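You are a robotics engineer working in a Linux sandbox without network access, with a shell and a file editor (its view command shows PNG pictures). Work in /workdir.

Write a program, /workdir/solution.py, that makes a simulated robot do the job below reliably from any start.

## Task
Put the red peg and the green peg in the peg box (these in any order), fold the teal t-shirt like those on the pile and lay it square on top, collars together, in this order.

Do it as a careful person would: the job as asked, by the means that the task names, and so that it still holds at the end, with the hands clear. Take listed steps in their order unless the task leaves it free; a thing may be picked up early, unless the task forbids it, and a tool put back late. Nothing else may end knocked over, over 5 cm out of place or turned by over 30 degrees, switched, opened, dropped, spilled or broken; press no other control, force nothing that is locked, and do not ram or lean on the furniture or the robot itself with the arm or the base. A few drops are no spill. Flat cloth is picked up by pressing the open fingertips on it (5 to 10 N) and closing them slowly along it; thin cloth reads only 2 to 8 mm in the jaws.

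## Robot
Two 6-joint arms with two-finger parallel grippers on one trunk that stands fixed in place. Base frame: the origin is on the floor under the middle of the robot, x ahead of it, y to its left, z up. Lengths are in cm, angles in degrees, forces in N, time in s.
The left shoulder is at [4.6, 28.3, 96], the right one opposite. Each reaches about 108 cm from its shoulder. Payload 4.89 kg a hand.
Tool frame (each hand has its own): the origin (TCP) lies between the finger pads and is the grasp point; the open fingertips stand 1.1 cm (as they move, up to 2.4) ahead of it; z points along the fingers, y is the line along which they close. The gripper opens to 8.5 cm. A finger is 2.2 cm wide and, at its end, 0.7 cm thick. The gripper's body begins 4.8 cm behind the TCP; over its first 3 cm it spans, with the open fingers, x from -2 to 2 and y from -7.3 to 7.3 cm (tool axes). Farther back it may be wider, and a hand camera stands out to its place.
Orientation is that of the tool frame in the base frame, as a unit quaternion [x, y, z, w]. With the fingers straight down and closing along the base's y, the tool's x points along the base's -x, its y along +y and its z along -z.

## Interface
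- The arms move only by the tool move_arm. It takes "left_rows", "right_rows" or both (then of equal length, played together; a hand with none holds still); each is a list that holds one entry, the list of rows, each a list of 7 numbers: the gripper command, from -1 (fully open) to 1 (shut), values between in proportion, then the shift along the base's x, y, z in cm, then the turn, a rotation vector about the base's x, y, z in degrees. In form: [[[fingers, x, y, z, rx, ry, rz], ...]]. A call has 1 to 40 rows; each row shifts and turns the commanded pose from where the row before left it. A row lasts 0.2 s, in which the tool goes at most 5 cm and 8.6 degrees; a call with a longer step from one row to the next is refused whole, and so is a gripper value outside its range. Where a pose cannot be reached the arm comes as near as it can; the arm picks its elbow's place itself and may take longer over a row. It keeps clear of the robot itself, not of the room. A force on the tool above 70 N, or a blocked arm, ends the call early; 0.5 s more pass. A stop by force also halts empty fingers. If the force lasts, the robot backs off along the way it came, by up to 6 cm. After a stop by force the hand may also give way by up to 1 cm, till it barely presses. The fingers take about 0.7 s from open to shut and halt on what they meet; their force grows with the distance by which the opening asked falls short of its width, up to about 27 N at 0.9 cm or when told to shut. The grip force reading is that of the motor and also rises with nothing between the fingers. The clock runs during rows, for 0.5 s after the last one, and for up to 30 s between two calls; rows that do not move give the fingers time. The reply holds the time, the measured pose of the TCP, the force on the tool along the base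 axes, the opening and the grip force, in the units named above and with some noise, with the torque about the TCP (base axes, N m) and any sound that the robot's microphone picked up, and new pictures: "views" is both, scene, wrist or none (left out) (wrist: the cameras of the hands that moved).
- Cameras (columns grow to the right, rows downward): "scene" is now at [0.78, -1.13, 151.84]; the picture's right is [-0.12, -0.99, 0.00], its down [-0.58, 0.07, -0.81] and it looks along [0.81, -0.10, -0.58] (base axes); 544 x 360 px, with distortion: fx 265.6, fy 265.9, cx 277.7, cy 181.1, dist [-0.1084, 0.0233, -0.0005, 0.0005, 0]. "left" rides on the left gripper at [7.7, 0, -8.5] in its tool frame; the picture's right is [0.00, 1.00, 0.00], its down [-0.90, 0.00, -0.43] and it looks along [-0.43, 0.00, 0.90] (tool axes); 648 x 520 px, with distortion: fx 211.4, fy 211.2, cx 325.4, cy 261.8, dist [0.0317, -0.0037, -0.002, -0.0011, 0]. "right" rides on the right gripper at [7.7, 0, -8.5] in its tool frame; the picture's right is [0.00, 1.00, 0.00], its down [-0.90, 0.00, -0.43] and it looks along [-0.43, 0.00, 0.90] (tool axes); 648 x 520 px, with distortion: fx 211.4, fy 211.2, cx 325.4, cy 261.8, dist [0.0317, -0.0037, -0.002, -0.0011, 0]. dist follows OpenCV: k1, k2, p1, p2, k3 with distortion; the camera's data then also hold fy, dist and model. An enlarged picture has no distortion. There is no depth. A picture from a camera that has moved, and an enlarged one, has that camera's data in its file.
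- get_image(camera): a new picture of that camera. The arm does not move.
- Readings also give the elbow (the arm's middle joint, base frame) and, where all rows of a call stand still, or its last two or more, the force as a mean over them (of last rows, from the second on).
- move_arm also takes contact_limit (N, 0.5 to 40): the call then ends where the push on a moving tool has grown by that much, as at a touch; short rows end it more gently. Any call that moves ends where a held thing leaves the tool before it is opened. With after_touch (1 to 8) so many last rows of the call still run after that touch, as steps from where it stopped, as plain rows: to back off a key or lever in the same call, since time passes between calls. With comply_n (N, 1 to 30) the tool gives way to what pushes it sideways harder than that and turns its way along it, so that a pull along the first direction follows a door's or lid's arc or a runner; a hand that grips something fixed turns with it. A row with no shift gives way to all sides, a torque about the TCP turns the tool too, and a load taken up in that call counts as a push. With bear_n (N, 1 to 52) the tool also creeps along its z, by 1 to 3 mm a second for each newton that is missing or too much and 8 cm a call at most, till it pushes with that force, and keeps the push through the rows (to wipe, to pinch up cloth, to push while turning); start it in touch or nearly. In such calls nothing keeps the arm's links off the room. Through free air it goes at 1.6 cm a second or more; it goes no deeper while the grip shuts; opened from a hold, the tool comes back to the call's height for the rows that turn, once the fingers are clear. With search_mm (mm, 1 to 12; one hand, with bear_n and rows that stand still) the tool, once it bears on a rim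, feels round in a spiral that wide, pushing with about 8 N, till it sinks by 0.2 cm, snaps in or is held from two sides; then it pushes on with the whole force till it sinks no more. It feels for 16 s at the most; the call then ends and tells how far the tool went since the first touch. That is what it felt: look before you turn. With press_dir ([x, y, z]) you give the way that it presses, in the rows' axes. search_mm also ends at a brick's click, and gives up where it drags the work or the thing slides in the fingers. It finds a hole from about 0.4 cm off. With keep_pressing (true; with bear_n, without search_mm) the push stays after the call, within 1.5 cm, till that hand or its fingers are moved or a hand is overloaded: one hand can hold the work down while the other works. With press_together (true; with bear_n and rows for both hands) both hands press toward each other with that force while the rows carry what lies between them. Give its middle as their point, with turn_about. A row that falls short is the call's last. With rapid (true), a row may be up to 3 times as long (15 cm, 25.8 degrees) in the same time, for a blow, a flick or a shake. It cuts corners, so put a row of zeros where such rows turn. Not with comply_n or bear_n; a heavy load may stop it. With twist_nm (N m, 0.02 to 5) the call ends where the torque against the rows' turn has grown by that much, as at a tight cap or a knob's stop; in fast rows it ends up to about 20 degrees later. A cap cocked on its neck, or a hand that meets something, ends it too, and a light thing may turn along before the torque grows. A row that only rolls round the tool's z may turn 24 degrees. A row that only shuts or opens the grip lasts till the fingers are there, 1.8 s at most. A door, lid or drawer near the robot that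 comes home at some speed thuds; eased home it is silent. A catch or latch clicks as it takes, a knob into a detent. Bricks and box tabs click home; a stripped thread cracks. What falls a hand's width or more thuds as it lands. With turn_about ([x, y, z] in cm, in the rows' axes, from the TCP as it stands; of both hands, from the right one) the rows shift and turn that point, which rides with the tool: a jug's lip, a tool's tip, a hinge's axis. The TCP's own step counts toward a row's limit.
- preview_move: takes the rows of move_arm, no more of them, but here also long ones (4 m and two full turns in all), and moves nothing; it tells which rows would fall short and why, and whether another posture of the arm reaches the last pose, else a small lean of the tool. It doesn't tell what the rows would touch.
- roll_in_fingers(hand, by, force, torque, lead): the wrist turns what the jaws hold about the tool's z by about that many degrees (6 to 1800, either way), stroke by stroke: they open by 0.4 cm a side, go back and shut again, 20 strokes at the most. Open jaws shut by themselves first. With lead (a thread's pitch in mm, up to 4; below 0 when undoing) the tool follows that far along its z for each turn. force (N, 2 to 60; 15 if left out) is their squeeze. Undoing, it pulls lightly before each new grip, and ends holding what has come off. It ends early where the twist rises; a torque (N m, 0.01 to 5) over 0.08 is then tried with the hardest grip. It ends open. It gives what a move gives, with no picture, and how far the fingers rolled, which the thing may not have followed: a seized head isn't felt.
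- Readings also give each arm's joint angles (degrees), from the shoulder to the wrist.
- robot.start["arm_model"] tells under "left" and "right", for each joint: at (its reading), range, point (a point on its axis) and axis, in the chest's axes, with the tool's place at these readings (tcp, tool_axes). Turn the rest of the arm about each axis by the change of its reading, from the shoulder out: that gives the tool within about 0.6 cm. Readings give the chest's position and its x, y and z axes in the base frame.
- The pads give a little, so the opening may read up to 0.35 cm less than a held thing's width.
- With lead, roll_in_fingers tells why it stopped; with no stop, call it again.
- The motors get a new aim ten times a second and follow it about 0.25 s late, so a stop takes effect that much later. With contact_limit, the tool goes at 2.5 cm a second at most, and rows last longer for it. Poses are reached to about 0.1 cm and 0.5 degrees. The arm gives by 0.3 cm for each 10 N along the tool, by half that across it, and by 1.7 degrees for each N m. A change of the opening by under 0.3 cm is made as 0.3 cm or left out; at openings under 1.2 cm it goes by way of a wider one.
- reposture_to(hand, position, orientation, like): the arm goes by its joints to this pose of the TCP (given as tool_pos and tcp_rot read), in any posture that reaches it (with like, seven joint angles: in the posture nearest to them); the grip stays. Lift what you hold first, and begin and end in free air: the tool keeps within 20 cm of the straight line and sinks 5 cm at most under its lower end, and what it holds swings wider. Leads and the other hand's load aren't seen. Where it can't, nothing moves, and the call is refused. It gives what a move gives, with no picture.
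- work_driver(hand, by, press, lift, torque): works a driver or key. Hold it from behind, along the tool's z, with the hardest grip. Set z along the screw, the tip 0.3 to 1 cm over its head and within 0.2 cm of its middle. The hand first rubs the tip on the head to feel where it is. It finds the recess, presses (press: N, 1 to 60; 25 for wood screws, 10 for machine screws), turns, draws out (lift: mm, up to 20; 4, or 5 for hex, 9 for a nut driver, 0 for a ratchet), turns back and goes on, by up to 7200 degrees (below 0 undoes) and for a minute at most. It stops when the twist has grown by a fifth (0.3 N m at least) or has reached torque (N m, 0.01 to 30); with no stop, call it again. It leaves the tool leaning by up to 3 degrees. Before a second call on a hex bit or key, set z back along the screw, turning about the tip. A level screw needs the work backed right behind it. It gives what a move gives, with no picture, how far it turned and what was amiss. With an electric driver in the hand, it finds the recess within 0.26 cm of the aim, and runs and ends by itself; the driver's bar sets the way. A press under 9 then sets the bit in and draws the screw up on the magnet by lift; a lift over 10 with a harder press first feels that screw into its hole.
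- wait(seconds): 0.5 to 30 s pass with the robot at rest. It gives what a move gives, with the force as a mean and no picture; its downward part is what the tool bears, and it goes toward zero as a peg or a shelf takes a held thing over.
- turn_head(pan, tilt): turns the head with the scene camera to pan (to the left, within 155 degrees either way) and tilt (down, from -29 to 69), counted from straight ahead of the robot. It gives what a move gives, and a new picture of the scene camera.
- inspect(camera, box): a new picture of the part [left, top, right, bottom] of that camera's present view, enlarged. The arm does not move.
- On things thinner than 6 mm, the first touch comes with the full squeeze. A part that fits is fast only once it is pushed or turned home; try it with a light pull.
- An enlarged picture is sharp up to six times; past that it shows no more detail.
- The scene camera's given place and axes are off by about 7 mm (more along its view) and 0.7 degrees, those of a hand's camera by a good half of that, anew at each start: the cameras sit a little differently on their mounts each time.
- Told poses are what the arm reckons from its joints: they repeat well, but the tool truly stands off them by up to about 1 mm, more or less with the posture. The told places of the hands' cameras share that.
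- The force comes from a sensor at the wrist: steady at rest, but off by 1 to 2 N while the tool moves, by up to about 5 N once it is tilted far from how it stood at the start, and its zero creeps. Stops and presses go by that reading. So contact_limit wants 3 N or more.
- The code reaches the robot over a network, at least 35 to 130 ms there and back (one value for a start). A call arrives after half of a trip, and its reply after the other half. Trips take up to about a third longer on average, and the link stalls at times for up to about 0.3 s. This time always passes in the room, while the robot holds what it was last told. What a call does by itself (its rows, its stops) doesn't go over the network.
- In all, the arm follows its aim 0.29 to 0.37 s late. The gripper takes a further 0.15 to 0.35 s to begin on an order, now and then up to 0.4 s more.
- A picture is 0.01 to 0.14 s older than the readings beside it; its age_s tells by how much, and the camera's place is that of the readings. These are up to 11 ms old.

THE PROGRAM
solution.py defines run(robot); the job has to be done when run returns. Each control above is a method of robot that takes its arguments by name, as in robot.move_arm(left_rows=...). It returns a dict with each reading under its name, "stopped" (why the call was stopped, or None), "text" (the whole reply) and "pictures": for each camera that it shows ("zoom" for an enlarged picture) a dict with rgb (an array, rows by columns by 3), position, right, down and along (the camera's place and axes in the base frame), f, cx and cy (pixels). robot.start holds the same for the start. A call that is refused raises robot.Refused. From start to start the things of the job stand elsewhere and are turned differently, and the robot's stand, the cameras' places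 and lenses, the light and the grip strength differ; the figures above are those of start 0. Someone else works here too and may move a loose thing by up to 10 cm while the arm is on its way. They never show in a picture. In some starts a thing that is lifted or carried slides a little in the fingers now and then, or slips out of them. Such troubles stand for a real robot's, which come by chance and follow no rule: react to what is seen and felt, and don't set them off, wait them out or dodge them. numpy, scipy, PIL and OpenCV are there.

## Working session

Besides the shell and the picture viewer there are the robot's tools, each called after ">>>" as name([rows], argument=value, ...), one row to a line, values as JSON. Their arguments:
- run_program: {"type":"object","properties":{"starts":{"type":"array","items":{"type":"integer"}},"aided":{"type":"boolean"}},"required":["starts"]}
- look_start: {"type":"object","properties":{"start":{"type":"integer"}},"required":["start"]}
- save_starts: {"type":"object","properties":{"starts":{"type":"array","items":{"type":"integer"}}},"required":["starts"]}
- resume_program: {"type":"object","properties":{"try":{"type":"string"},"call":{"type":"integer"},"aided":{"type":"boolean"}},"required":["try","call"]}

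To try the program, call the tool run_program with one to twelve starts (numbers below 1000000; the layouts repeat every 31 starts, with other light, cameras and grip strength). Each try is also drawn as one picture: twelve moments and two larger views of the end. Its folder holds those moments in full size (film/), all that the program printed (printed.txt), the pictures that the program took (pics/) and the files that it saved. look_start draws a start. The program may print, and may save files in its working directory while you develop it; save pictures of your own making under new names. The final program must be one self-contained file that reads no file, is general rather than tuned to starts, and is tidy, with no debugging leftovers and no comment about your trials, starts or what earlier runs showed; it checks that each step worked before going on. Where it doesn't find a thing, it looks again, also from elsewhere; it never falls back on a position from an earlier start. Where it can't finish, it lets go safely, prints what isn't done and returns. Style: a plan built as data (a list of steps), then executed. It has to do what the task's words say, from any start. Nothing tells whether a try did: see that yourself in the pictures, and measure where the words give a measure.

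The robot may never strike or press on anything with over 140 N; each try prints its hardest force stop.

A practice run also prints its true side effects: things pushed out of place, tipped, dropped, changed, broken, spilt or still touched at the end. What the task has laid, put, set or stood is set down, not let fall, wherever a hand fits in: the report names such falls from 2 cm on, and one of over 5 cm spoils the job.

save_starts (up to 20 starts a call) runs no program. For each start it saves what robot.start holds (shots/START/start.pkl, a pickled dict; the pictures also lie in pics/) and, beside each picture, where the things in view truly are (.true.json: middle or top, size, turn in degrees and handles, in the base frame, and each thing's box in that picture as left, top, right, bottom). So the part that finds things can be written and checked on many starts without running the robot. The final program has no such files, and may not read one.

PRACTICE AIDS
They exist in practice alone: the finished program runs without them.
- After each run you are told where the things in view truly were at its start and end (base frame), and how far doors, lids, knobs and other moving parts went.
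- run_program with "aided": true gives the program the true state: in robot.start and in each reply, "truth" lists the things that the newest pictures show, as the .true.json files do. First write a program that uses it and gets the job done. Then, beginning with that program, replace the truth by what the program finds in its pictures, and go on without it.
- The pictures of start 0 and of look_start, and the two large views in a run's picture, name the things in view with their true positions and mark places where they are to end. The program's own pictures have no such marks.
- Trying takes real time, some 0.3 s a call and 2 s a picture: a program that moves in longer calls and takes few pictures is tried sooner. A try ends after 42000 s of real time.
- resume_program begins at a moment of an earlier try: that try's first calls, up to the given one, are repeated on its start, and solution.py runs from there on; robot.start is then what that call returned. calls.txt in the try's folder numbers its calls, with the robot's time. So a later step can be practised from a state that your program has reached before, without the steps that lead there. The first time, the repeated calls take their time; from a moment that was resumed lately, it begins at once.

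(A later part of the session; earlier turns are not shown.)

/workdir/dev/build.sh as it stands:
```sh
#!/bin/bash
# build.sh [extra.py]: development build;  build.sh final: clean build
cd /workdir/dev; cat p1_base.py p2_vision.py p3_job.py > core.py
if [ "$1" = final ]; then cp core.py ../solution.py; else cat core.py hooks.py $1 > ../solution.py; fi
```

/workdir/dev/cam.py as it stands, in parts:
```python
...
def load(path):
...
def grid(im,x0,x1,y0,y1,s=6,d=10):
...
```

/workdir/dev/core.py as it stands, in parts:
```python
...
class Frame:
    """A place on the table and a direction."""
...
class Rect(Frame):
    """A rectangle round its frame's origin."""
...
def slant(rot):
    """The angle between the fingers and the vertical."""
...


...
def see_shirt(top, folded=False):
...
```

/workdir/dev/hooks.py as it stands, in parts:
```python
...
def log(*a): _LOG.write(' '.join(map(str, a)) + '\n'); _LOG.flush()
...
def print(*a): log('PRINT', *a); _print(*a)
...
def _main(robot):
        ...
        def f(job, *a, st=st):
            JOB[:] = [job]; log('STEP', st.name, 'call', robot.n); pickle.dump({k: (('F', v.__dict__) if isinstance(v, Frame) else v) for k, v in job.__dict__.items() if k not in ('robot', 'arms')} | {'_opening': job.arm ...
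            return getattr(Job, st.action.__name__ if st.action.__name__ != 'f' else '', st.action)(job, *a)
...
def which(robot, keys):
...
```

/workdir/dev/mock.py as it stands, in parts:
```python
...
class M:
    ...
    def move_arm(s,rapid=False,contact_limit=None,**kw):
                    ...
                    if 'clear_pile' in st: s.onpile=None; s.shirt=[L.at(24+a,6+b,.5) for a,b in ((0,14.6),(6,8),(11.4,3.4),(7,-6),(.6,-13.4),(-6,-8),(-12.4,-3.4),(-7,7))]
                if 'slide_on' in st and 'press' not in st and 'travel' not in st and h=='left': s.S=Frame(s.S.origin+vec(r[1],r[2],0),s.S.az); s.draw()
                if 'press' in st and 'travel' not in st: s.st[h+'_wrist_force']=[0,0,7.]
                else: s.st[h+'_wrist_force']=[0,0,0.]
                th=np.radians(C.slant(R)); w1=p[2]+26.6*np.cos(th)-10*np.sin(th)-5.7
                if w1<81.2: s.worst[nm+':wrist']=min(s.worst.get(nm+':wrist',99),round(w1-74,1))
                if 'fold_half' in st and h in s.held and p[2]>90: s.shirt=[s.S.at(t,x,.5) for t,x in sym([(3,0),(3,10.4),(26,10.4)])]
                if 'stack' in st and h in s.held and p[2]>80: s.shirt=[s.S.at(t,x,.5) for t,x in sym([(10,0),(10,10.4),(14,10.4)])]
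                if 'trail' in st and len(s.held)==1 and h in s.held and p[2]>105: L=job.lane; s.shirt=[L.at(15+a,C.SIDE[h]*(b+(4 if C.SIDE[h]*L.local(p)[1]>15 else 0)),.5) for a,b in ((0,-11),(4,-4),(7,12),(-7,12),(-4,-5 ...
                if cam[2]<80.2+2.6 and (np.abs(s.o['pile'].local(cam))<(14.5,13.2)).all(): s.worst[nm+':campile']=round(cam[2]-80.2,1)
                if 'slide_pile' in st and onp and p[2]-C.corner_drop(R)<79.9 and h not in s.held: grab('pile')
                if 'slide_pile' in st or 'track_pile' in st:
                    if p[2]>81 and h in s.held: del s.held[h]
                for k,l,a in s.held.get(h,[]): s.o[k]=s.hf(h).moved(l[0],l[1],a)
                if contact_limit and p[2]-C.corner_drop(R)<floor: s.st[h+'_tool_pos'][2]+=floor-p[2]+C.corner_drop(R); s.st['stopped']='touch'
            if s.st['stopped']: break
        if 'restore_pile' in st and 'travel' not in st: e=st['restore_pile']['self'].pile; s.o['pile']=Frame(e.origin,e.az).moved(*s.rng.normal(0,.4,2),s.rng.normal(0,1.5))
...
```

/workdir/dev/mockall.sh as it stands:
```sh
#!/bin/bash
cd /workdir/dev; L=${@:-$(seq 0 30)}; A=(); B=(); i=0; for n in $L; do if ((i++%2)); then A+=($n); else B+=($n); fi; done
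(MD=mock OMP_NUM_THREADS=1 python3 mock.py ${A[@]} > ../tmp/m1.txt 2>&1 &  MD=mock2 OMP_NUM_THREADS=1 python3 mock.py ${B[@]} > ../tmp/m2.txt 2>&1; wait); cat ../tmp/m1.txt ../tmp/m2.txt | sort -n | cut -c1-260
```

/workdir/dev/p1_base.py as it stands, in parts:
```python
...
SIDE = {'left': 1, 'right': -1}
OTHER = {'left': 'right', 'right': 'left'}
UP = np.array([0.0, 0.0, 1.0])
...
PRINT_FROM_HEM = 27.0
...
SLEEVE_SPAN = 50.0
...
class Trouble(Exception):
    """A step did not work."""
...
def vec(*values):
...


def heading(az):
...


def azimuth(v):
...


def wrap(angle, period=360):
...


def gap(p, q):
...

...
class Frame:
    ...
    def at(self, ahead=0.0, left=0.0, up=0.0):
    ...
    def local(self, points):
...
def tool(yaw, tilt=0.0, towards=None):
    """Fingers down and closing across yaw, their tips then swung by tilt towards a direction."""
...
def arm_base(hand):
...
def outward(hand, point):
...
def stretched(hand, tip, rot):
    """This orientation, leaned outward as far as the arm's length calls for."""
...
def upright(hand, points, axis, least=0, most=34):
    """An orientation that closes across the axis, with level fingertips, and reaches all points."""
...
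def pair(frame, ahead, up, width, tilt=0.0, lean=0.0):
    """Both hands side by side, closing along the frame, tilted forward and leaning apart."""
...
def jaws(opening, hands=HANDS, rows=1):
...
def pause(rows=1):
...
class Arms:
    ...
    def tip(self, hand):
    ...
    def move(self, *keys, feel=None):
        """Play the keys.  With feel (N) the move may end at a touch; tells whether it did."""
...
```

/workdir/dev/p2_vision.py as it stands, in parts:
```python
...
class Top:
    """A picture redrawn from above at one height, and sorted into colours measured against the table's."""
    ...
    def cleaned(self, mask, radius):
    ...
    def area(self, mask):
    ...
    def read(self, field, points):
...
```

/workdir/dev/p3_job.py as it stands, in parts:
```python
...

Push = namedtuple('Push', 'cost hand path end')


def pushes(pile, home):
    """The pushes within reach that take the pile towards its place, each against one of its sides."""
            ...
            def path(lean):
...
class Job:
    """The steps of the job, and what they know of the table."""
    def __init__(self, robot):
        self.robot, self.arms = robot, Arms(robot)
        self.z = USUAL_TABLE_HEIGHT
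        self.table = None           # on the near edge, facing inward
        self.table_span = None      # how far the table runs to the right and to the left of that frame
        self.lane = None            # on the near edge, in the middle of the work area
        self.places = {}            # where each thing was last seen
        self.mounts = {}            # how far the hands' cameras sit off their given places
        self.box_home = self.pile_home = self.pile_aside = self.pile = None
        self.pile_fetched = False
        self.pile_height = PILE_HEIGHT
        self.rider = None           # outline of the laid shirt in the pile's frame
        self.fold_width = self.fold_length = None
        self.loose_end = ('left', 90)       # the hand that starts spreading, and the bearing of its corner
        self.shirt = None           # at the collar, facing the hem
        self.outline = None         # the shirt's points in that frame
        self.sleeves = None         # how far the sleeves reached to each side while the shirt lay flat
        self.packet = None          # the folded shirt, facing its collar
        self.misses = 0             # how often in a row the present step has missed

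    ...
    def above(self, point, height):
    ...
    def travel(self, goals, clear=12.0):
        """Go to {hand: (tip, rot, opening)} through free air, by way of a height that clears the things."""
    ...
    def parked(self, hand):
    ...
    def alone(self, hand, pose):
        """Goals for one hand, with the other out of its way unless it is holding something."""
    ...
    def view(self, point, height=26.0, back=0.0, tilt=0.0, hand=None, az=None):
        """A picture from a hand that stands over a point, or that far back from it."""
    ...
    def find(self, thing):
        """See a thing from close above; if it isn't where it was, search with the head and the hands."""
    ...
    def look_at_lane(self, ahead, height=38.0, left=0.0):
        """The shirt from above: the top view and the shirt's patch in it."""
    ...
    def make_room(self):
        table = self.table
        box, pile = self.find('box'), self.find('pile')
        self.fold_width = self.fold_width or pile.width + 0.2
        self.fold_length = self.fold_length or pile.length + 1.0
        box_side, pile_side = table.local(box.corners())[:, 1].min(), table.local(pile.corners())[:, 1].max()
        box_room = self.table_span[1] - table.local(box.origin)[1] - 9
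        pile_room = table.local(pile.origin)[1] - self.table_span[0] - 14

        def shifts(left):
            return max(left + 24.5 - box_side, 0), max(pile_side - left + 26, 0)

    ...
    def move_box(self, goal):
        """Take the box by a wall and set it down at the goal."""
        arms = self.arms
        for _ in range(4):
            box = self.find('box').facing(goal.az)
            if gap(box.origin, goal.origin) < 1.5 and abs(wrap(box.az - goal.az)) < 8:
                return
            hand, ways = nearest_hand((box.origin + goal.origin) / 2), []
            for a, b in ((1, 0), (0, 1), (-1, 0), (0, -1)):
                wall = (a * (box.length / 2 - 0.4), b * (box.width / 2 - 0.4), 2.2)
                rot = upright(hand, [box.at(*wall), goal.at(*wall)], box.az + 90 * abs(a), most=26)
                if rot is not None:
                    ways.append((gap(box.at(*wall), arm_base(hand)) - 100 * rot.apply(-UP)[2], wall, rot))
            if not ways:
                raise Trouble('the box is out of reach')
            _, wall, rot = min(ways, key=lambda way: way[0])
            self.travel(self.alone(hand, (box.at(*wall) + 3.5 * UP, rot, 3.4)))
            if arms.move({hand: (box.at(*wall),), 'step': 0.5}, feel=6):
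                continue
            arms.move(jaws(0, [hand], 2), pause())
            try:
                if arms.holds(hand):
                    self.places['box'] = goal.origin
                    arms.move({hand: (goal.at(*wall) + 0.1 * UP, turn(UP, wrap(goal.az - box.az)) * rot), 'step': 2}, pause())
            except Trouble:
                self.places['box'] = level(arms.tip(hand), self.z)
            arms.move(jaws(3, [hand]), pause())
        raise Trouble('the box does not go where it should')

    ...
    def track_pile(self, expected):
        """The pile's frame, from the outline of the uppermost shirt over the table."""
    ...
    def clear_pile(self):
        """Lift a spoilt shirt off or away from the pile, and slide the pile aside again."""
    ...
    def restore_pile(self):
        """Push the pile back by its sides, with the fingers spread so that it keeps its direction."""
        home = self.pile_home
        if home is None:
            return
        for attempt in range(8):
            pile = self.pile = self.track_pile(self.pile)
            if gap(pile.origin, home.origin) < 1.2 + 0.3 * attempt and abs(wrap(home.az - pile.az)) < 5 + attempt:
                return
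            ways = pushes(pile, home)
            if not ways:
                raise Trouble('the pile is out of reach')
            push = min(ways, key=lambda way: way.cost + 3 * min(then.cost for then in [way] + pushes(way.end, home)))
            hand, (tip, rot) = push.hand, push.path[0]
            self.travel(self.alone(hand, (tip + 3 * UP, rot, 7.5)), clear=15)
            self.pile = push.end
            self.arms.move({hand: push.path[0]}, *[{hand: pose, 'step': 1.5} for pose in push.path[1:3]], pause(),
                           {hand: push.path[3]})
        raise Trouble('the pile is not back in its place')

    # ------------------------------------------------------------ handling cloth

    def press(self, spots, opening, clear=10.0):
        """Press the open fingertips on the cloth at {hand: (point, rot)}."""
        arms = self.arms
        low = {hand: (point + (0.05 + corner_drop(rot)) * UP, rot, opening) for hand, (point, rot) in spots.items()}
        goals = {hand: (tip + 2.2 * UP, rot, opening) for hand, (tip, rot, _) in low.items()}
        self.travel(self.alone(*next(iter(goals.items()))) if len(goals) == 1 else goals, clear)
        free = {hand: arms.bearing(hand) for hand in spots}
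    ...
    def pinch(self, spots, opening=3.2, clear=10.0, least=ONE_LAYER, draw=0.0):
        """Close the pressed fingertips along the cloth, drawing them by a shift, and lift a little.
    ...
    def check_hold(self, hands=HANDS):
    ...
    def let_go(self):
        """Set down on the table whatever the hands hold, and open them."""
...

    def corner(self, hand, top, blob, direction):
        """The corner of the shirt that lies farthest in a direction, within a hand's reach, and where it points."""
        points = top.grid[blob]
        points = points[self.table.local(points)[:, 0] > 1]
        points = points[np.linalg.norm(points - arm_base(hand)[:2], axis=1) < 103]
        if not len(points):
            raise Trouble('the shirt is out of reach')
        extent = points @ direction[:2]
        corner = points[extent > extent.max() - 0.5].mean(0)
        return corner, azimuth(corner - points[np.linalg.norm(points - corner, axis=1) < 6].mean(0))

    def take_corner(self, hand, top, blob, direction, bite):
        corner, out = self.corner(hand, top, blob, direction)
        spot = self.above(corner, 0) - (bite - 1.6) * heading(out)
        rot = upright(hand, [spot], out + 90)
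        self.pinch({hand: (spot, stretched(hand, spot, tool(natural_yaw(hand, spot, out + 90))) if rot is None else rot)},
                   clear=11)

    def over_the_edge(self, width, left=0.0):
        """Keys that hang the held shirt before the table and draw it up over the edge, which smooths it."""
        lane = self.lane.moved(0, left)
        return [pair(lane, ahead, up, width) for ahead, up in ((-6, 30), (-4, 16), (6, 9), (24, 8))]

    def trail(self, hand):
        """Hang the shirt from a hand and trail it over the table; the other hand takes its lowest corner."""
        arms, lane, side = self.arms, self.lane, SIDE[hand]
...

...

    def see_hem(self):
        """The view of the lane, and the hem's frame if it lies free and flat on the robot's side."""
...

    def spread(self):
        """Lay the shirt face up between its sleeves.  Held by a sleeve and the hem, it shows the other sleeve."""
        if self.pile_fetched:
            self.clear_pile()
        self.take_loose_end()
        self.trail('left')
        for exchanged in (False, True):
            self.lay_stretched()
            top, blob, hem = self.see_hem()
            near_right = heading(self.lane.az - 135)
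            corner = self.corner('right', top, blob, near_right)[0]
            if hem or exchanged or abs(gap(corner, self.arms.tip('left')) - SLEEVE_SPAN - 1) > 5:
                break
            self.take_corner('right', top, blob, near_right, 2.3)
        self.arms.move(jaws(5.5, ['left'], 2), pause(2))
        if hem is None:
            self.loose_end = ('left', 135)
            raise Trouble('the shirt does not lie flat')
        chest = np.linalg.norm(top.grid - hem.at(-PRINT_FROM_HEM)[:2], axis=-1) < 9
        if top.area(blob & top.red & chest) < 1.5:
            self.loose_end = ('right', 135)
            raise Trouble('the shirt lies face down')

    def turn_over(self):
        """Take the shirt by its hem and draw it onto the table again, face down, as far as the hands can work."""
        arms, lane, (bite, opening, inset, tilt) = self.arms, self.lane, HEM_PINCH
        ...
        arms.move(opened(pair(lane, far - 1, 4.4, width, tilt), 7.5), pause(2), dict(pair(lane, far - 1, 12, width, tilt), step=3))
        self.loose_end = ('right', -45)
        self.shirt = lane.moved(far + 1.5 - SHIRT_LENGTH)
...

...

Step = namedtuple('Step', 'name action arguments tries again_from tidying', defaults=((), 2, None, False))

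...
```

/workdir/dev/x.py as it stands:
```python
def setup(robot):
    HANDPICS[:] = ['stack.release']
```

View /workdir/tmp/a.png

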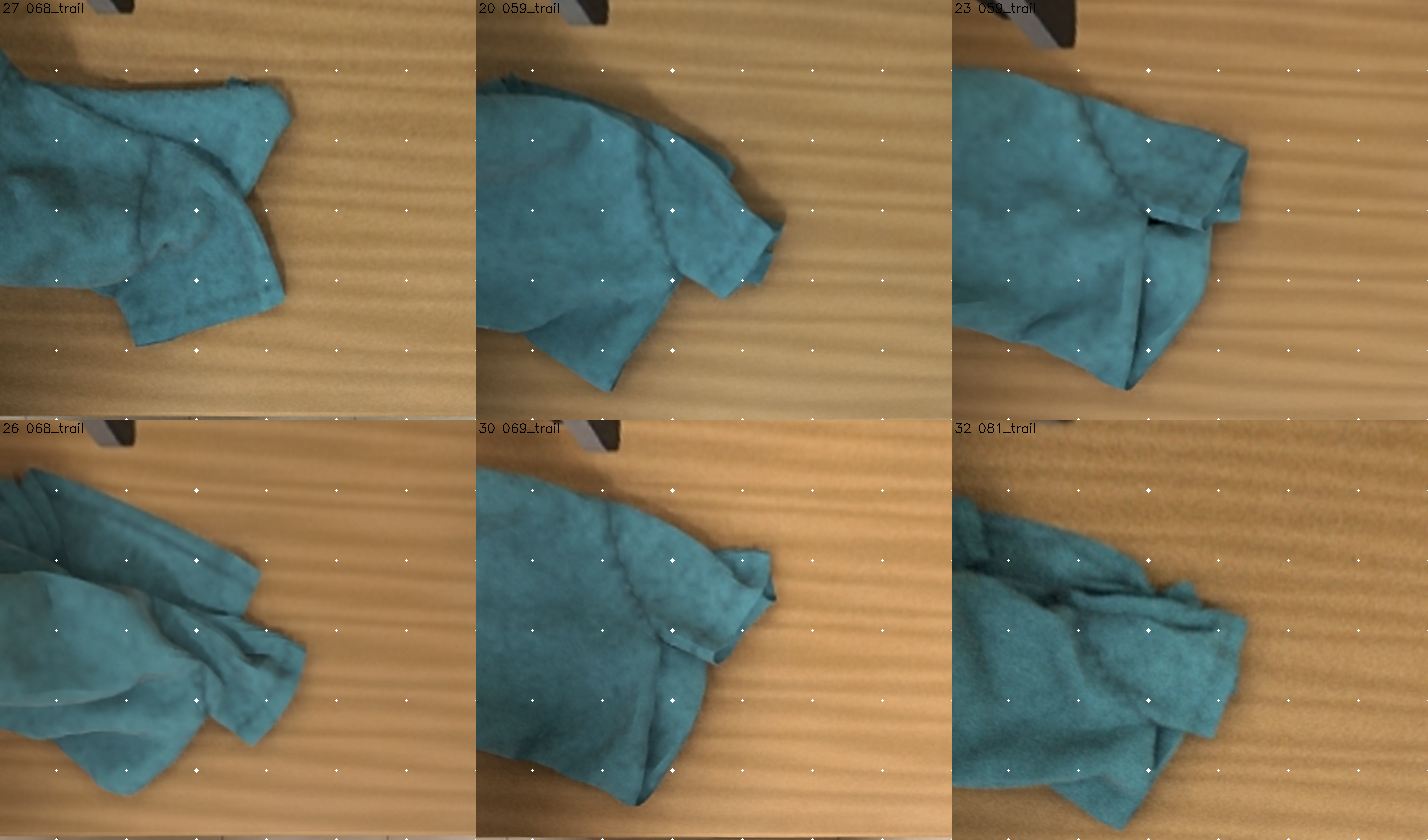

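```bash
cd /workdir/dev; mkdir -p old20; cp p1_base.py p2_vision.py p3_job.py hooks.py mock.py old20/
python3 - <<'E'
s=open('p3_job.py').read()
def rep(a,b):
    global s
    assert s.count(a)==1,(s.count(a),a)
    s=s.replace(a,b)
rep("""        self.loose_end = ('left', 90)       # the hand that starts spreading, and the bearing of its corner
""","""        self.loose_end = LooseEnd('left', 90)
""")
rep("""        box, pile = self.find('box'), self.find('pile')
""","""        box = self.find('box')
        pile = self.pile = self.find('pile')
""")
a=s.index("        for attempt in range(8):\n            pile = self.pile = self.track_pile(self.pile)\n            if gap(pile.origin, home.origin)")
b=s.index("    # ------------------------------------------------------------ handling cloth")
s=s[:a]+'''        for attempt in range(9):
            pile = self.pile = self.track_pile(self.pile)
            distance = gap(pile.origin, home.origin)
            ways = [way for way in pushes(pile, home) if gap(way.end.origin, home.origin) < distance - 1]
            if distance < 1.6 + 0.2 * attempt or not ways or attempt == 8:
                break
            push = min(ways, key=lambda way: way.cost + 3 * min(then.cost for then in [way] + pushes(way.end, home)))
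            hand, (tip, rot) = push.hand, push.path[0]
            self.travel(self.alone(hand, (tip + 3 * UP, rot, 7.5)), clear=15)
            self.pile = push.end
            self.arms.move({hand: push.path[0]}, *[{hand: pose, 'step': 1.5} for pose in push.path[1:3]], pause(),
                           {hand: push.path[3]})
        if distance > 4 or abs(wrap(home.az - pile.az)) > 25:
            raise Trouble('the pile is not back in its place')

'''+s[b:]
a=s.index("    def corner(self, hand, top, blob, direction):")
b=s.index("    def over_the_edge(")
s=s[:a]+'''    def corner(self, hand, top, blob, direction):
        """The corner of the shirt that lies farthest in a direction and can be pinched, and where it points."""
        beside_pile = (np.abs(self.pile.local(top.grid)) < vec(self.pile.length, self.pile.width) / 2 + 5).all(-1)
        in_reach = np.linalg.norm(top.grid - arm_base(hand)[:2], axis=-1) < 103
        usable = blob & in_reach & ~beside_pile & (self.table.local(top.grid)[..., 0] > 1)
        if not usable.any():
            raise Trouble('the shirt is out of reach')
        points, extent = top.grid[usable], top.grid @ direction[:2]
        corner = top.grid[top.blobs(usable & (extent > extent[usable].max() - 0.5), 0, np.inf)[0]].mean(0)
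        return corner, azimuth(corner - points[np.linalg.norm(points - corner, axis=1) < 6].mean(0))

    def take_corner(self, hand, look, bearing, bite):
        """Pinch up the farthest corner at a bearing from the lane.  After a miss, look again and take in more."""
        for more in (0.0, 0.8, 1.6):
            corner, out = self.corner(hand, *look(), heading(self.lane.az + bearing))
            opening = 3.2 + more / 2
            spot = self.above(corner, 0) - (bite + more - opening / 2) * heading(out)
            rot = upright(hand, [spot], out + 90)
            if rot is None:
                rot = stretched(hand, spot, tool(outward(hand, spot)))
            with suppress(Miss):
                return self.pinch({hand: (spot, rot)}, opening, clear=11)
        raise Trouble('a hand gets no hold of the shirt')

'''+s[b:]
a=s.index("    def trail(self, hand):")
b=s.index("    def see_hem(self):")
s=s[:a]+'''    def hang(self, hand, start, *way):
        """Lift the shirt by one hand till it hangs free, that far left in the lane, and lower it through (left, up)."""
        arms, lane, rot = self.arms, self.lane, tool(self.lane.az - 60 * SIDE[hand])
        arms.move({hand: (self.above(arms.tip(hand), max(arms.tip(hand)[2] - self.z, 18)),)},
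                  {hand: (lane.at(15, start, 62), rot), 'step': 6}, pause(3),
                  *[{hand: (lane.at(15, left, up), rot), 'step': 3.5} for left, up in way], pause())
        self.check_hold([hand])

    def trail(self, hand):
        """Hang the shirt from a hand and trail it over the table; the other hand takes its lowest corner."""
        lane, side = self.lane, SIDE[hand]
        end = lane.at(14, -7 * side)

        def look():
            top = Top(self.view(end - 2 * side * lane.y, 22, 0, 0, OTHER[hand], lane.az), end, self.z + 0.5, 30)
            blobs = top.blobs(top.cleaned(top.teal, 0.4), 30, np.inf)
            if not blobs:
                raise Trouble('cannot see the trailing corner')
            return top, blobs[0]

        self.hang(hand, -6 * side, (-8 * side, 56), (22 * side, 35))
        self.take_corner(OTHER[hand], look, -90 * side, 2.3)

    def take_loose_end(self):
        """Get a corner of the shirt into the left hand: at once, passed on by the right hand, or as that trails it."""
        lane, (hand, bearing, passed_on) = self.lane, self.loose_end
        left = lane.local(self.places['shirt'] + 4 * heading(lane.az + bearing))[1]
        self.loose_end = LooseEnd('right', -135)
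        self.take_corner(hand, lambda: self.look_at_lane(10, 36, left), bearing, 2.8)
        if passed_on:
            self.hang('right', -12, (-5, 14), (11, 2.2))
            self.arms.move(jaws(5.5, ['right'], 2), pause(2))
            self.take_corner('left', lambda: self.look_at_lane(10, 36, 4), 90, 2.8)
        elif hand == 'right':
            self.trail('right')
            self.arms.move({'left': (lane.at(14, 8, 20),), 'right': (lane.at(15, -18, 28),)},
                           {'left': (lane.at(15, 8, 42),), 'right': (lane.at(15, -14, 22),)}, jaws(7, ['right'], 2), pause(3))
            self.travel({'right': self.parked('right')})

    def lay_stretched(self, span):
        """Stretch the shirt between the hands and draw it onto the table; the left hand keeps its hold."""
        arms, lane = self.arms, self.lane
        arms.move({'right': (lane.at(14, -10, 20),), 'left': (lane.at(14, 24, 42),)},
                  pair(lane, 10, 42, span - 8), pair(lane, 2, 37, span), pause())
        self.check_hold()
        arms.move(*self.over_the_edge(span, -1), {'left': (lane.at(39, 23, 1.5),), 'right': (lane.at(39, 23 - span, 9),)},
                  {'right': (lane.at(39, -20, 2),)})
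        self.check_hold()
        arms.move(jaws(4.5, ['right'], 2), pause())

'''+s[b:]
a=s.index("    def spread(self):")
b=s.index("    def turn_over(self):")
s=s[:a]+'''    def spread(self):
        """Lay the shirt face up between its sleeves.  However else it comes to lie, it shows where a sleeve is."""
        if self.pile_fetched:
            self.clear_pile()
        self.take_loose_end()
        self.trail('left')
        self.lay_stretched(SLEEVE_SPAN)
        top, blob, hem = self.see_hem()
        corner = self.corner('right', top, blob, heading(self.lane.az - 135))[0]
        span = gap(corner, self.arms.tip('left')) + 1
        exchange = hem is None and self.lane.local(corner)[0] < 22 and -7 < span - SLEEVE_SPAN < 9
        if exchange:
            self.take_corner('right', lambda: self.look_at_lane(9, 40), -135, 2.3)
            self.lay_stretched(min(span, SLEEVE_SPAN))
            top, blob, hem = self.see_hem()
        self.arms.move(jaws(5.5, ['left'], 2), pause(2))
        if hem is None:
            self.loose_end = LooseEnd('left', 135) if exchange else LooseEnd('right', -55, passed_on=True)
            raise Trouble('the shirt does not lie flat')
        chest = np.linalg.norm(top.grid - hem.at(-PRINT_FROM_HEM)[:2], axis=-1) < 9
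        if top.area(blob & top.red & chest) < 1.5:
            self.loose_end = LooseEnd('right', -55, passed_on=True)
            raise Trouble('the shirt lies face down')

'''+s[b:]
rep("self.loose_end = ('right', -45)","self.loose_end = LooseEnd('right', -45)")
rep("""Push = namedtuple('Push', 'cost hand path end')
""","""Push = namedtuple('Push', 'cost hand path end')
# How spreading begins: the hand, the bearing of the corner that it takes, and whether it passes that corner on.
LooseEnd = namedtuple('LooseEnd', 'hand bearing passed_on', defaults=(False,))
""")
a=s.index("Step = namedtuple('Step'")
s=s[:a]+'''# A step that fails is tried again, or the plan goes back to an earlier one; either uses up a try of that step.
Step = namedtuple('Step', 'name action arguments tries again_from tidying', defaults=((), 2, None, False))

PLAN = [
    Step('look over the table', Job.survey),
    Step('put the red peg in the box', Job.stow_peg, ('red',)),
    Step('put the green peg in the box', Job.stow_peg, ('green',)),
    Step('make room for folding', Job.make_room),
    Step('spread the shirt', Job.spread, tries=8),
    Step('turn it face down', Job.turn_over, tries=10, again_from=Job.spread),
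    Step('turn the corners of its hem in', Job.fold_hem_corners, again_from=Job.spread),
    Step('slide it fully onto the table', Job.slide_on, again_from=Job.spread),
    Step('turn its sleeves in', Job.fold_sleeves, again_from=Job.spread),
    Step('fold it in half', Job.fold_half, tries=10, again_from=Job.spread),
    Step('bring the pile within reach', Job.fetch_pile),
    Step('lay the shirt on the pile', Job.stack, tries=10, again_from=Job.spread),
    Step('set it square', Job.square_up, again_from=Job.spread),
    Step('push the pile back', Job.restore_pile, tidying=True),
    Step('put the box back', Job.restore_box, tidying=True),
    Step('take the hands clear', Job.park, tidying=True),
]


def run(robot):
    job, used, undone, index = Job(robot), Counter(), [], 0
    while index < len(PLAN):
        step = PLAN[index]
        if used[index] >= step.tries or (undone and not step.tidying):
            undone.append(step.name)
            index += 1
            continue
        try:
            step.action(job, *step.arguments)
            job.misses = 0
            index += 1
        except (Trouble, robot.Refused) as trouble:
            print(f'{step.name}: {trouble}')
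            with suppress(Trouble, robot.Refused):
                job.let_go()
            job.misses = job.misses + 1 if isinstance(trouble, Miss) and job.misses < 3 else 0
            if step.again_from and not job.misses:
                index = [other.action for other in PLAN].index(step.again_from)
            used[index] += 1
    print('Not done: ' + '; '.join(undone) if undone else 'Done.')
'''
open('p3_job.py','w').write(s)
E
./build.sh x.py; time ./mockall.sh 0 1 2 3 22 27
```

```text
0 t0 c0 [] CRASH PicklingError("Can't pickle <class 'sol.LooseEnd'>: import of module 'sol' failed")| {} [0.0, 0.0]
1 t0 c0 [] CRASH PicklingError("Can't pickle <class 'sol.LooseEnd'>: import of module 'sol' failed")| {} [0.0, 0.0]
2 t0 c0 [] CRASH PicklingError("Can't pickle <class 'sol.LooseEnd'>: import of module 'sol' failed")| {} [0.0, 0.0]
3 t0 c0 [] CRASH PicklingError("Can't pickle <class 'sol.LooseEnd'>: import of module 'sol' failed")| {} [0.0, 0.0]
22 t0 c0 [] CRASH PicklingError("Can't pickle <class 'sol.LooseEnd'>: import of module 'sol' failed")| {} [0.0, 0.0]
27 t0 c0 [] CRASH PicklingError("Can't pickle <class 'sol.LooseEnd'>: import of module 'sol' failed")| {} [0.0, 0.0]
real	0m1.246s
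user	0m1.804s
sys	0m0.282s
```

```bash
cd /workdir/dev; python3 - <<'E'
s=open('p3_job.py').read()
a="        self.loose_end = LooseEnd('right', -135)\n"
assert s.count(a)==1
s=s.replace(a,"        self.loose_end = LooseEnd(OTHER[hand], -135 * SIDE[hand])\n")
open('p3_job.py','w').write(s)
h=open('hooks.py').read()
a=h.index("; pickle.dump({k: (('F'"); b=h.index("\n",a)
h=h[:a]+h[b:]
open('hooks.py','w').write(h)
m=open('mock.py').read()
print(m.count("'trail' in st"))
E
./build.sh x.py; time ./mockall.sh 0 1 2 3 22 27
```

```text
1
0 t317 c131 F([67.5,3.7],-0) 36.70 (2 Done.| {} [0.0, 0.5]
1 t316 c131 F([67.5,3.7],-0) 36.70 (2 Done.| {} [0.0, 0.3]
2 t263 c109 F([57.7,15.0],0) 41.20 (2 Done.| {} [0.0, 1.4]
3 t266 c109 F([62.6,11.1],0) 38.20 (2 Done.| {'stack:campile': 1.9} [0.0, 1.1]
22 t41 c19 [] put the red peg in the box: no hand reaches both the peg and the box|put the red peg in the box: no hand reaches both the peg and  {} [0.0, 0.0]
27 t265 c109 F([62.5,1.3],-0) 42.70 (2 Done.| {} [0.0, 0.4]
real	0m41.906s
user	1m10.562s
sys	0m3.986s
```

```bash
cd /workdir/dev; cat > t_cor.py <<'E'
# old and new corner on stored pictures
import glob,re,pickle,os,numpy as np
import core as C
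from core import *
for d in sorted(glob.glob('../runs/01[78]_*')+glob.glob('../runs/020_*')):
    L=open(d+'/log.txt').read(); m=re.search(r'lane F\(\[([-\d.]+),([-\d.]+)\],([-\d]+)\)',L)
    if not m: continue
    lane=Frame((float(m[1]),float(m[2]),74),float(m[3])); j=Job.__new__(Job); j.table=j.lane=lane; j.pile=Rect(lane.at(25,-37),0,23,21.4)
    out=[]
    for nm,hand,br in (('take_loose_end','left',90),('trail','right',-90)):
        f=sorted(glob.glob(d+'/[0-9][0-9][0-9]_%s.pkl'%nm))[0]; p=pickle.load(open(f,'rb'))
        if nm=='trail': top=Top(p,lane.at(14,-7),74.5,30); blob=top.blobs(top.cleaned(top.teal,.4),30,np.inf)[0]
        else: top=Top(p,lane.at(22,0),74.5); blob=see_shirt(top)
        c,o=j.corner(hand,top,blob,heading(lane.az+br))
        P=top.grid[blob]; P=P[lane.local(P)[:,0]>1]; e=P@heading(lane.az+br)[:2]; c0=P[e>e.max()-.5].mean(0)
        rot=upright(hand,[j.lane.at(*lane.local(c))],o+90)
        out.append('%s %s out %.0f d%.2f %s'%(nm[:5],np.round(lane.local(c),1),o,gap(c,c0),'-' if rot is None else round(slant(rot))))
    print(d[8:],*out,sep='   ')
E
python3 t_cor.py
```

```text
017_start10   take_ [22.  23.7] out 86 d0.00 0   trail [17.6 -6.2] out -79 d0.00 0
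017_start12   take_ [23.  30.5] out 87 d0.00 0   trail [12.6 -7.2] out -85 d0.00 0
017_start17   take_ [22.  23.5] out 87 d0.00 0   trail [11.8 -8. ] out -89 d0.08 0
017_start40   take_ [22.7 25.5] out 87 d0.00 0   trail [10.7 -7.2] out -101 d0.00 0
017_start7   take_ [22.3 -3.8] out 86 d0.00 8   trail [13.8 -4.7] out -89 d1.07 0
017_start8   take_ [22.1 14. ] out 86 d0.00 0   trail [13.3 -4.2] out -93 d0.00 0
018_start11   take_ [ 22.3 -10.8] out 84 d0.00 18   trail [15.  -6.7] out -92 d0.00 0
018_start14   take_ [22.2 -3.9] out 90 d0.00 8   trail [17.7 -6.7] out -84 d0.00 0
018_start18   take_ [22.8 15.2] out 88 d0.00 0   trail [12.9 -6.2] out -83 d0.00 0
018_start24   take_ [22.8 27. ] out 87 d0.00 0   trail [18.8 -7. ] out -85 d0.00 0
018_start6   take_ [22.4  6.2] out 87 d0.00 0   trail [14.4 -4.2] out -81 d0.00 0
020_start20   take_ [22.3 14.2] out 86 d0.00 0   trail [13.4 -7.2] out -84 d0.00 0
020_start23   take_ [22.2 15.2] out 87 d0.00 0   trail [18.  -6.7] out -76 d0.36 0
020_start26   take_ [22.1 16. ] out 88 d0.00 0   trail [12.5 -7.2] out -78 d0.00 0
020_start27   take_ [22.1 25. ] out 86 d0.00 0   trail [21.6 -6.2] out -75 d0.00 0
020_start30   take_ [22.5 21.5] out 86 d0.00 0   trail [18.4 -6.8] out -74 d0.00 0
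020_start32   take_ [22.2 -4.8] out 85 d0.00 8   trail [14.6 -5.8] out -76 d0.00 0
```

```bash
cd /workdir/dev; cat keys.py; python3 keys.py 217 218 219 213 200 204 2>&1 | cut -c1-900; cat k.py | head
```

```text
import sys,pickle,numpy as np
d={}
for n in sys.argv[1:]:
    s=pickle.load(open(f'/workdir/shots/{n}/start.pkl','rb')); d[int(n)]=np.round(list(s['left_tool_pos'])+list(s['right_tool_pos'])+list(s['pictures']['scene']['position']),1).tolist()
print('KEYS =',d)
KEYS = {217: [64.5, 14.8, 100.9, 66.4, -35.8, 103.6, 0.5, -0.3, 151.1], 218: [61.2, 22.3, 110.0, 50.6, -24.2, 104.2, 0.2, -1.2, 150.7], 219: [50.0, 53.0, 105.6, 56.0, 0.4, 107.8, -0.0, 2.6, 150.8], 213: [51.8, 39.6, 101.8, 62.0, -8.6, 100.3, -0.1, 2.5, 150.7], 200: [59.4, 21.7, 103.4, 39.1, -64.3, 101.0, 0.3, -1.3, 150.7], 204: [60.2, 36.1, 103.8, 53.4, -17.1, 104.4, 1.0, 0.6, 152.4]}
KEYS = {0: [56.3, 23.4, 105.8, 63.7, -29.8, 106.7, 0.8, -1.1, 151.8], 1: [67.7, 19.9, 99.8, 51.8, -21.4, 105.8, 0.2, -1.2, 150.7], 2: [40.7, 44.6, 100.7, 47.4, 0.3, 110.5, -0.0, 3.0, 151.0], 3: [49.1, 53.9, 104.8, 55.7, -6.3, 109.3, 0.2, 2.3, 151.0], 4: [63.2, 22.7, 104.2, 65.7, -25.2, 102.5, 0.3, -0.3, 150.7], 5: [62.2, 18.6, 102.3, 64.6, -25.2, 100.9, 0.4, 0.3, 150.8], 6: [65.3, 31.5, 107.0, 51.0, -23.2, 106.2, 0.6, -0.0, 151.1], 7: [60.2, 23.1, 101.9, 67.3, -32.5, 99.8, 0.4, 0.4, 150.8], 8: [62.7, 50.5, 100.7, 60.6, -12.3, 100.7, 0.0, 2.2, 150.7], 9: [48.1, 39.6, 108.8, 55.8, -5.8, 101.0, -0.1, 2.6, 150.6], 10: [53.3, 42.5, 102.8, 55.8, -5.1, 103.8, 0.2, 1.3, 150.7], 11: [54.6, 12.6, 104.8, 52.7, -43.1, 105.9, 0.2, -1.6, 150.8], 12: [48.3, 36.7, 108.8, 55.9, -2.1, 103.2, -0.2, 3.0, 150.7], 13: [63.5, 7.9, 100.8, 50.7, -44.2, 109.2, 0.2, -2.1, 150.9], 14: [60.8, 24.6, 105.1, 64.6, -38.6, 102.9, 0.5, -1.3, 151.3], 15: [53.2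, 17.8, 108.0, 63.4, -36.8, 104.1, 0.4, -0.4, 150.9], 16: [62.5, 46.7, 101.1, 55.9, -4.8, 101.5, 0.0, 2.3, 150.7], 17: [44.4, 40.7, 104.3, 54.9, -11.3, 108.0, -0.5, 3.2, 150.2], 18: [60.0, 36.5, 108.6, 63.6, -23.7, 107.3, 0.9, -1.7, 152.4], 19: [54.4, 13.5, 104.7, 50.2, -39.1, 101.6, 0.4, -1.8, 151.2], 20: [64.7, 42.0, 102.8, 54.4, -13.3, 110.2, 0.0, 2.0, 150.5], 21: [60.2, 50.2, 103.4, 55.1, -10.2, 99.9, -0.4, 2.6, 150.2], 22: [55.1, 10.2, 101.7, 47.7, -49.6, 105.6, 0.1, -2.2, 150.8], 23: [58.7, 26.2, 107.7, 52.9, -18.4, 104.0, 0.4, 0.5, 150.8], 24: [42.6, 41.8, 105.0, 56.0, -2.9, 102.2, -0.1, 2.7, 150.8], 25: [51.0, 48.4, 104.8, 47.2, 4.6, 108.7, -0.5, 3.5, 150.6], 26: [51.9, 32.8, 106.0, 63.2, -19.1, 109.8, 0.1, 1.9, 150.6], 27: [57.1, 44.5, 102.4, 55.7, -6.1, 103.9, -0.0, 2.3, 150.6], 28: [63.6, 13.9, 105.7, 64.9, -45.4, 108.8, 0.5, -2.3, 151.8], 29: [44.1, 42.2, 106.2, 56.0, -0.7, 109.6, -0.8, 4.2, 150.6], 30: [55.9, 49.4, 107.3, 55.9, -3.8, 109.0, -0.3, 2.8, 150.5]}
```

```bash
cd /workdir/dev; cp x.py x20.py; cat > x.py <<'E'
KEYS = {217: [64.5, 14.8, 100.9, 66.4, -35.8, 103.6, 0.5, -0.3, 151.1], 218: [61.2, 22.3, 110.0, 50.6, -24.2, 104.2, 0.2, -1.2, 150.7], 219: [50.0, 53.0, 105.6, 56.0, 0.4, 107.8, -0.0, 2.6, 150.8], 213: [51.8, 39.6, 101.8, 62.0, -8.6, 100.3, -0.1, 2.5, 150.7], 200: [59.4, 21.7, 103.4, 39.1, -64.3, 101.0, 0.3, -1.3, 150.7], 204: [60.2, 36.1, 103.8, 53.4, -17.1, 104.4, 1.0, 0.6, 152.4]}
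class TimeUp(Exception): pass
def setup(robot):
    n = which(robot, KEYS); log('variation', n); NOZ = ('hang', 'lay_stretched')
    first = {218: LooseEnd('right', -135), 213: LooseEnd('left', 180), 204: LooseEnd('right', 180)}.get(n)
    state = dict(spreads=0, forced=False)
    def guard(name):
        g = getattr(Job, name)
        def f(self, *a):
            if time.time() - robot.t0 > 9300: raise TimeUp()
            if name == 'spread':
                state['spreads'] += 1
                if first and state['spreads'] == 1: self.loose_end = first
            v = g(self, *a)
            if not state['forced'] and name == 'spread' and n in (217, 219):
                state['forced'] = True; self.loose_end = LooseEnd('right', -55, True); raise Trouble('forced pass-on')
            if not state['forced'] and name == 'turn_over' and n == 200:
                state['forced'] = True; raise Trouble('forced restart')
            return v
        setattr(Job, name, f)
    for name in ('spread', 'turn_over', 'fold_hem_corners', 'slide_on', 'fold_sleeves', 'fold_half', 'fetch_pile', 'stack'): guard(name)
E
./build.sh x.py; ./mockall.sh 217 218 219 213 200 204; sed -n '/PRINT/,$p' ../tmp/mock/log.txt | head -30 | cut -c1-150
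```

```text
200 t401 c160 F([67.5,3.7],-0) 36.70 (2 turn it face down: forced restart|Done.| {} [0.0, 0.4]
204 t290 c119 F([62.6,0.5],0) 43.20 (24 Done.| {} [0.0, 0.8]
213 t268 c109 F([62.5,0.3],-0) 43.20 (2 Done.| {} [0.0, 0.3]
217 t373 c151 F([67.5,3.7],-0) 36.70 (2 spread the shirt: forced pass-on|Done.| {} [0.0, 0.2]
218 t336 c138 F([67.5,3.7],-0) 36.70 (2 Done.| {} [0.0, 0.8]
219 t322 c129 F([57.7,15.0],0) 41.20 (2 spread the shirt: forced pass-on|Done.| {'take_corner:campile': 2.5} [0.0, 0.3]
PRINT Done.
```

>>> run_program(starts=[217,218,219,213,200,204], aided=true)

```text
start 217: the program ran to its end; ended at 442 s after 216 calls; force stops 0; side effects: eid tee is still touched; picture: runs/021_start217/film.png
truly, at the start (base frame, cm): red peg middle [80.5, 1.0, 74.8], turned -10.0 degrees; eid pegs top [92.2, 24.4, 74.4], turned -69.0 degrees; green peg middle [86.1, -34.1, 74.8], turned -9.0 degrees; teal t-shirt middle [91.5, -13.8, 76.6], its own corners (two of the hem, then the upper outer ends) [[86.0, -16.1, 74.6], [88.5, -11.5, 74.2], [92.4, -17.2, 74.1], [91.3, 0.8, 74.7]], the middle of its top edge [95.4, -10.0, 74.2], 20% lying open; folded t-shirt middle [90.4, -53.2, 79.2], turned -113.0 degrees; peg box middle [92.2, 24.4, 75.7], turned -69.0 degrees; folded t-shirt middle [91.1, -53.8, 77.1], turned -111.0 degrees; folded t-shirt middle [90.8, -52.8, 75.0], turned -114.0 degrees
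truly, at the end (base frame, cm): red peg middle [91.4, 39.7, 75.2], turned 21.0 degrees; eid pegs top [92.4, 37.8, 74.4], turned -68.0 degrees; green peg middle [92.9, 35.9, 75.2], turned -156.0 degrees; teal t-shirt middle [97.1, 8.1, 74.7], its own corners (two of the hem, then the upper outer ends) [[73.9, -10.1, 74.2], [75.6, 25.7, 74.6], [108.1, 27.1, 79.0], [106.0, -15.7, 75.8]], the middle of its top edge [100.0, 9.3, 74.6], 69% lying open; peg box middle [92.4, 37.8, 75.7], turned -68.0 degrees
spread the shirt: the shirt does not lie flat
spread the shirt: the shirt does not lie flat
spread the shirt: forced pass-on
spread the shirt: the shirt lies face down
CRASH TimeUp()

start 218: the program ran to its end; ended at 446 s after 221 calls; force stops 0; side effects: eid tee is still touched; picture: runs/021_start218/film.png
truly, at the start (base frame, cm): red peg middle [75.6, 9.4, 74.8], turned 10.0 degrees; eid pegs top [91.4, 18.6, 74.4], turned -90.0 degrees; green peg middle [80.9, -34.4, 74.8], turned -3.0 degrees; teal t-shirt middle [91.5, -13.8, 76.6], its own corners (two of the hem, then the upper outer ends) [[86.0, -16.1, 74.6], [88.5, -11.5, 74.2], [92.4, -17.2, 74.1], [91.3, 0.8, 74.7]], the middle of its top edge [95.4, -10.0, 74.2], 20% lying open
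truly, at the end (base frame, cm): red peg middle [91.1, 38.1, 75.2], turned 1.0 degrees; eid pegs top [91.5, 36.0, 74.4], turned -90.0 degrees; green peg middle [91.2, 34.0, 75.2], turned 179.0 degrees; teal t-shirt middle [97.0, 3.8, 74.6], its own corners (two of the hem, then the upper outer ends) [[74.1, -14.9, 74.9], [73.6, 20.3, 75.1], [105.6, 29.9, 74.7], [107.2, -16.1, 78.6]], the middle of its top edge [100.0, 3.3, 74.6], 73% lying open; peg box middle [91.5, 36.0, 75.7], turned -90.0 degrees
spread the shirt: the shirt does not lie flat
spread the shirt: the shirt does not lie flat
spread the shirt: the shirt lies face down
spread the shirt: the shirt lies face down
CRASH TimeUp()

start 219: the program ran to its end; ended at 352 s after 186 calls; force stops 0; side effects: eid pile was pushed out of place; picture: runs/021_start219/film.png
truly, at the start (base frame, cm): red peg middle [73.5, 55.1, 74.8], turned 8.0 degrees; eid pegs top [88.4, 53.6, 74.4], turned -105.0 degrees; green peg middle [80.1, 4.3, 74.8], turned -38.0 degrees; teal t-shirt middle [81.5, 26.2, 76.6], its own corners (two of the hem, then the upper outer ends) [[76.0, 23.9, 74.6], [78.6, 28.5, 74.2], [82.4, 22.8, 74.1], [81.4, 40.8, 74.7]], the middle of its top edge [85.5, 30.0, 74.2], 20% lying open
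truly, at the end (base frame, cm): red peg middle [88.6, 55.6, 75.2], turned -15.0 degrees; eid pegs top [88.4, 53.6, 74.4], turned -105.0 degrees; green peg middle [87.5, 51.7, 75.2], turned -14.0 degrees; teal t-shirt middle [87.1, 11.0, 74.6], its own corners (two of the hem, then the upper outer ends) [[63.3, -7.3, 74.5], [64.3, 27.0, 75.1], [98.5, 36.1, 76.0], [100.3, -12.2, 75.0]], the middle of its top edge [90.6, 10.5, 74.6], 75% lying open; peg box middle [88.4, 53.6, 75.7], turned -105.0 degrees
spread the shirt: forced pass-on
spread the shirt: the shirt lies face down
spread the shirt: the shirt does not lie flat
spread the shirt: the shirt lies face down
CRASH TimeUp()

start 213: the program ran to its end; ended at 345 s after 177 calls; force stops 0; side effects: eid pile was pushed out of place; picture: runs/021_start213/film.png
truly, at the start (base frame, cm): red peg middle [69.4, 25.7, 74.8], turned 18.0 degrees; eid pegs top [73.8, 48.6, 74.4], turned -57.0 degrees; green peg middle [72.4, -6.0, 74.8], turned -24.0 degrees; teal t-shirt middle [86.5, 11.2, 76.6], its own corners (two of the hem, then the upper outer ends) [[81.0, 8.9, 74.6], [83.5, 13.5, 74.2], [87.4, 7.8, 74.1], [86.4, 25.8, 74.7]], the middle of its top edge [90.4, 15.0, 74.2], 20% lying open; peg box middle [73.8, 48.6, 75.7], turned -57.0 degrees; folded t-shirt middle [94.8, -18.2, 79.2], turned -105.0 degrees; folded t-shirt middle [95.6, -19.3, 77.1], turned -104.0 degrees; folded t-shirt middle [95.1, -18.4, 75.0], turned -107.0 degrees
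truly, at the end (base frame, cm): red peg middle [72.6, 50.4, 75.2], turned 33.0 degrees; eid pegs top [73.8, 48.6, 74.4], turned -57.0 degrees; green peg middle [74.3, 46.7, 75.2], turned 33.0 degrees; teal t-shirt middle [85.9, 0.3, 74.3], its own corners (two of the hem, then the upper outer ends) [[107.8, 18.4, 75.8], [107.0, -16.3, 75.9], [72.5, -20.4, 75.9], [71.8, 20.8, 76.0]], the middle of its top edge [64.1, 0.3, 74.2], 92% lying open
spread the shirt: the shirt does not lie flat
spread the shirt: the shirt does not lie flat
CRASH TimeUp()

start 200: the program ran to its end; ended at 488 s after 270 calls; force stops 0; side effects: green peg was let fall 3 cm into its place; picture: runs/021_start200/film.png
truly, at the start (base frame, cm): red peg middle [76.9, 14.0, 74.8], turned 28.0 degrees; eid pegs top [92.4, 14.6, 74.4], turned -97.0 degrees; green peg middle [84.5, -38.8, 74.8], turned -38.0 degrees; teal t-shirt middle [91.5, -13.8, 76.6], its own corners (two of the hem, then the upper outer ends) [[86.0, -16.1, 74.6], [88.5, -11.4, 74.2], [92.4, -17.2, 74.1], [91.3, 0.8, 74.7]], the middle of its top edge [95.4, -10.0, 74.2], 20% lying open; peg box middle [92.4, 14.6, 75.7], turned -97.0 degrees
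truly, at the end (base frame, cm): red peg middle [92.2, 16.6, 75.2], turned -7.0 degrees; eid pegs top [92.3, 14.6, 74.4], turned -97.0 degrees; green peg middle [91.8, 11.3, 75.1], turned 159.0 degrees; teal t-shirt middle [88.6, -54.1, 81.6], its own corners (two of the hem, then the upper outer ends) [[99.4, -55.6, 81.3], [99.7, -60.3, 80.8], [86.5, -60.5, 81.1], [86.5, -44.2, 81.5]], the middle of its top edge [100.1, -55.5, 81.4], 25% lying open
turn it face down: forced restart
Done.

start 204: the program ran to its end; ended at 330 s after 176 calls; force stops 0; side effects: none; picture: runs/021_start204/film.png
truly, at the start (base frame, cm): red peg middle [84.0, 21.2, 74.8], turned -1.0 degrees; eid pegs top [89.5, 33.0, 74.4], turned -85.0 degrees; green peg middle [76.0, -18.6, 74.8], turned -24.0 degrees; teal t-shirt middle [86.5, 1.2, 76.6], its own corners (two of the hem, then the upper outer ends) [[81.0, -1.1, 74.6], [83.5, 3.5, 74.2], [87.4, -2.2, 74.1], [86.4, 15.8, 74.7]], the middle of its top edge [90.4, 5.0, 74.2], 20% lying open; peg box middle [89.5, 33.0, 75.7], turned -85.0 degrees
truly, at the end (base frame, cm): red peg middle [88.9, 34.9, 75.2], turned 5.0 degrees; eid pegs top [89.5, 33.0, 74.4], turned -85.0 degrees; green peg middle [89.1, 30.9, 75.2], turned 5.0 degrees; teal t-shirt middle [91.9, 0.2, 74.6], its own corners (two of the hem, then the upper outer ends) [[67.7, 16.6, 75.0], [69.1, -18.8, 74.9], [103.1, -22.9, 77.5], [104.2, 24.8, 76.1]], the middle of its top edge [95.3, 0.2, 74.6], 76% lying open; peg box middle [89.5, 33.0, 75.7], turned -85.0 degrees
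spread the shirt: the shirt does not lie flat
spread the shirt: the shirt lies face down
CRASH TimeUp()
```

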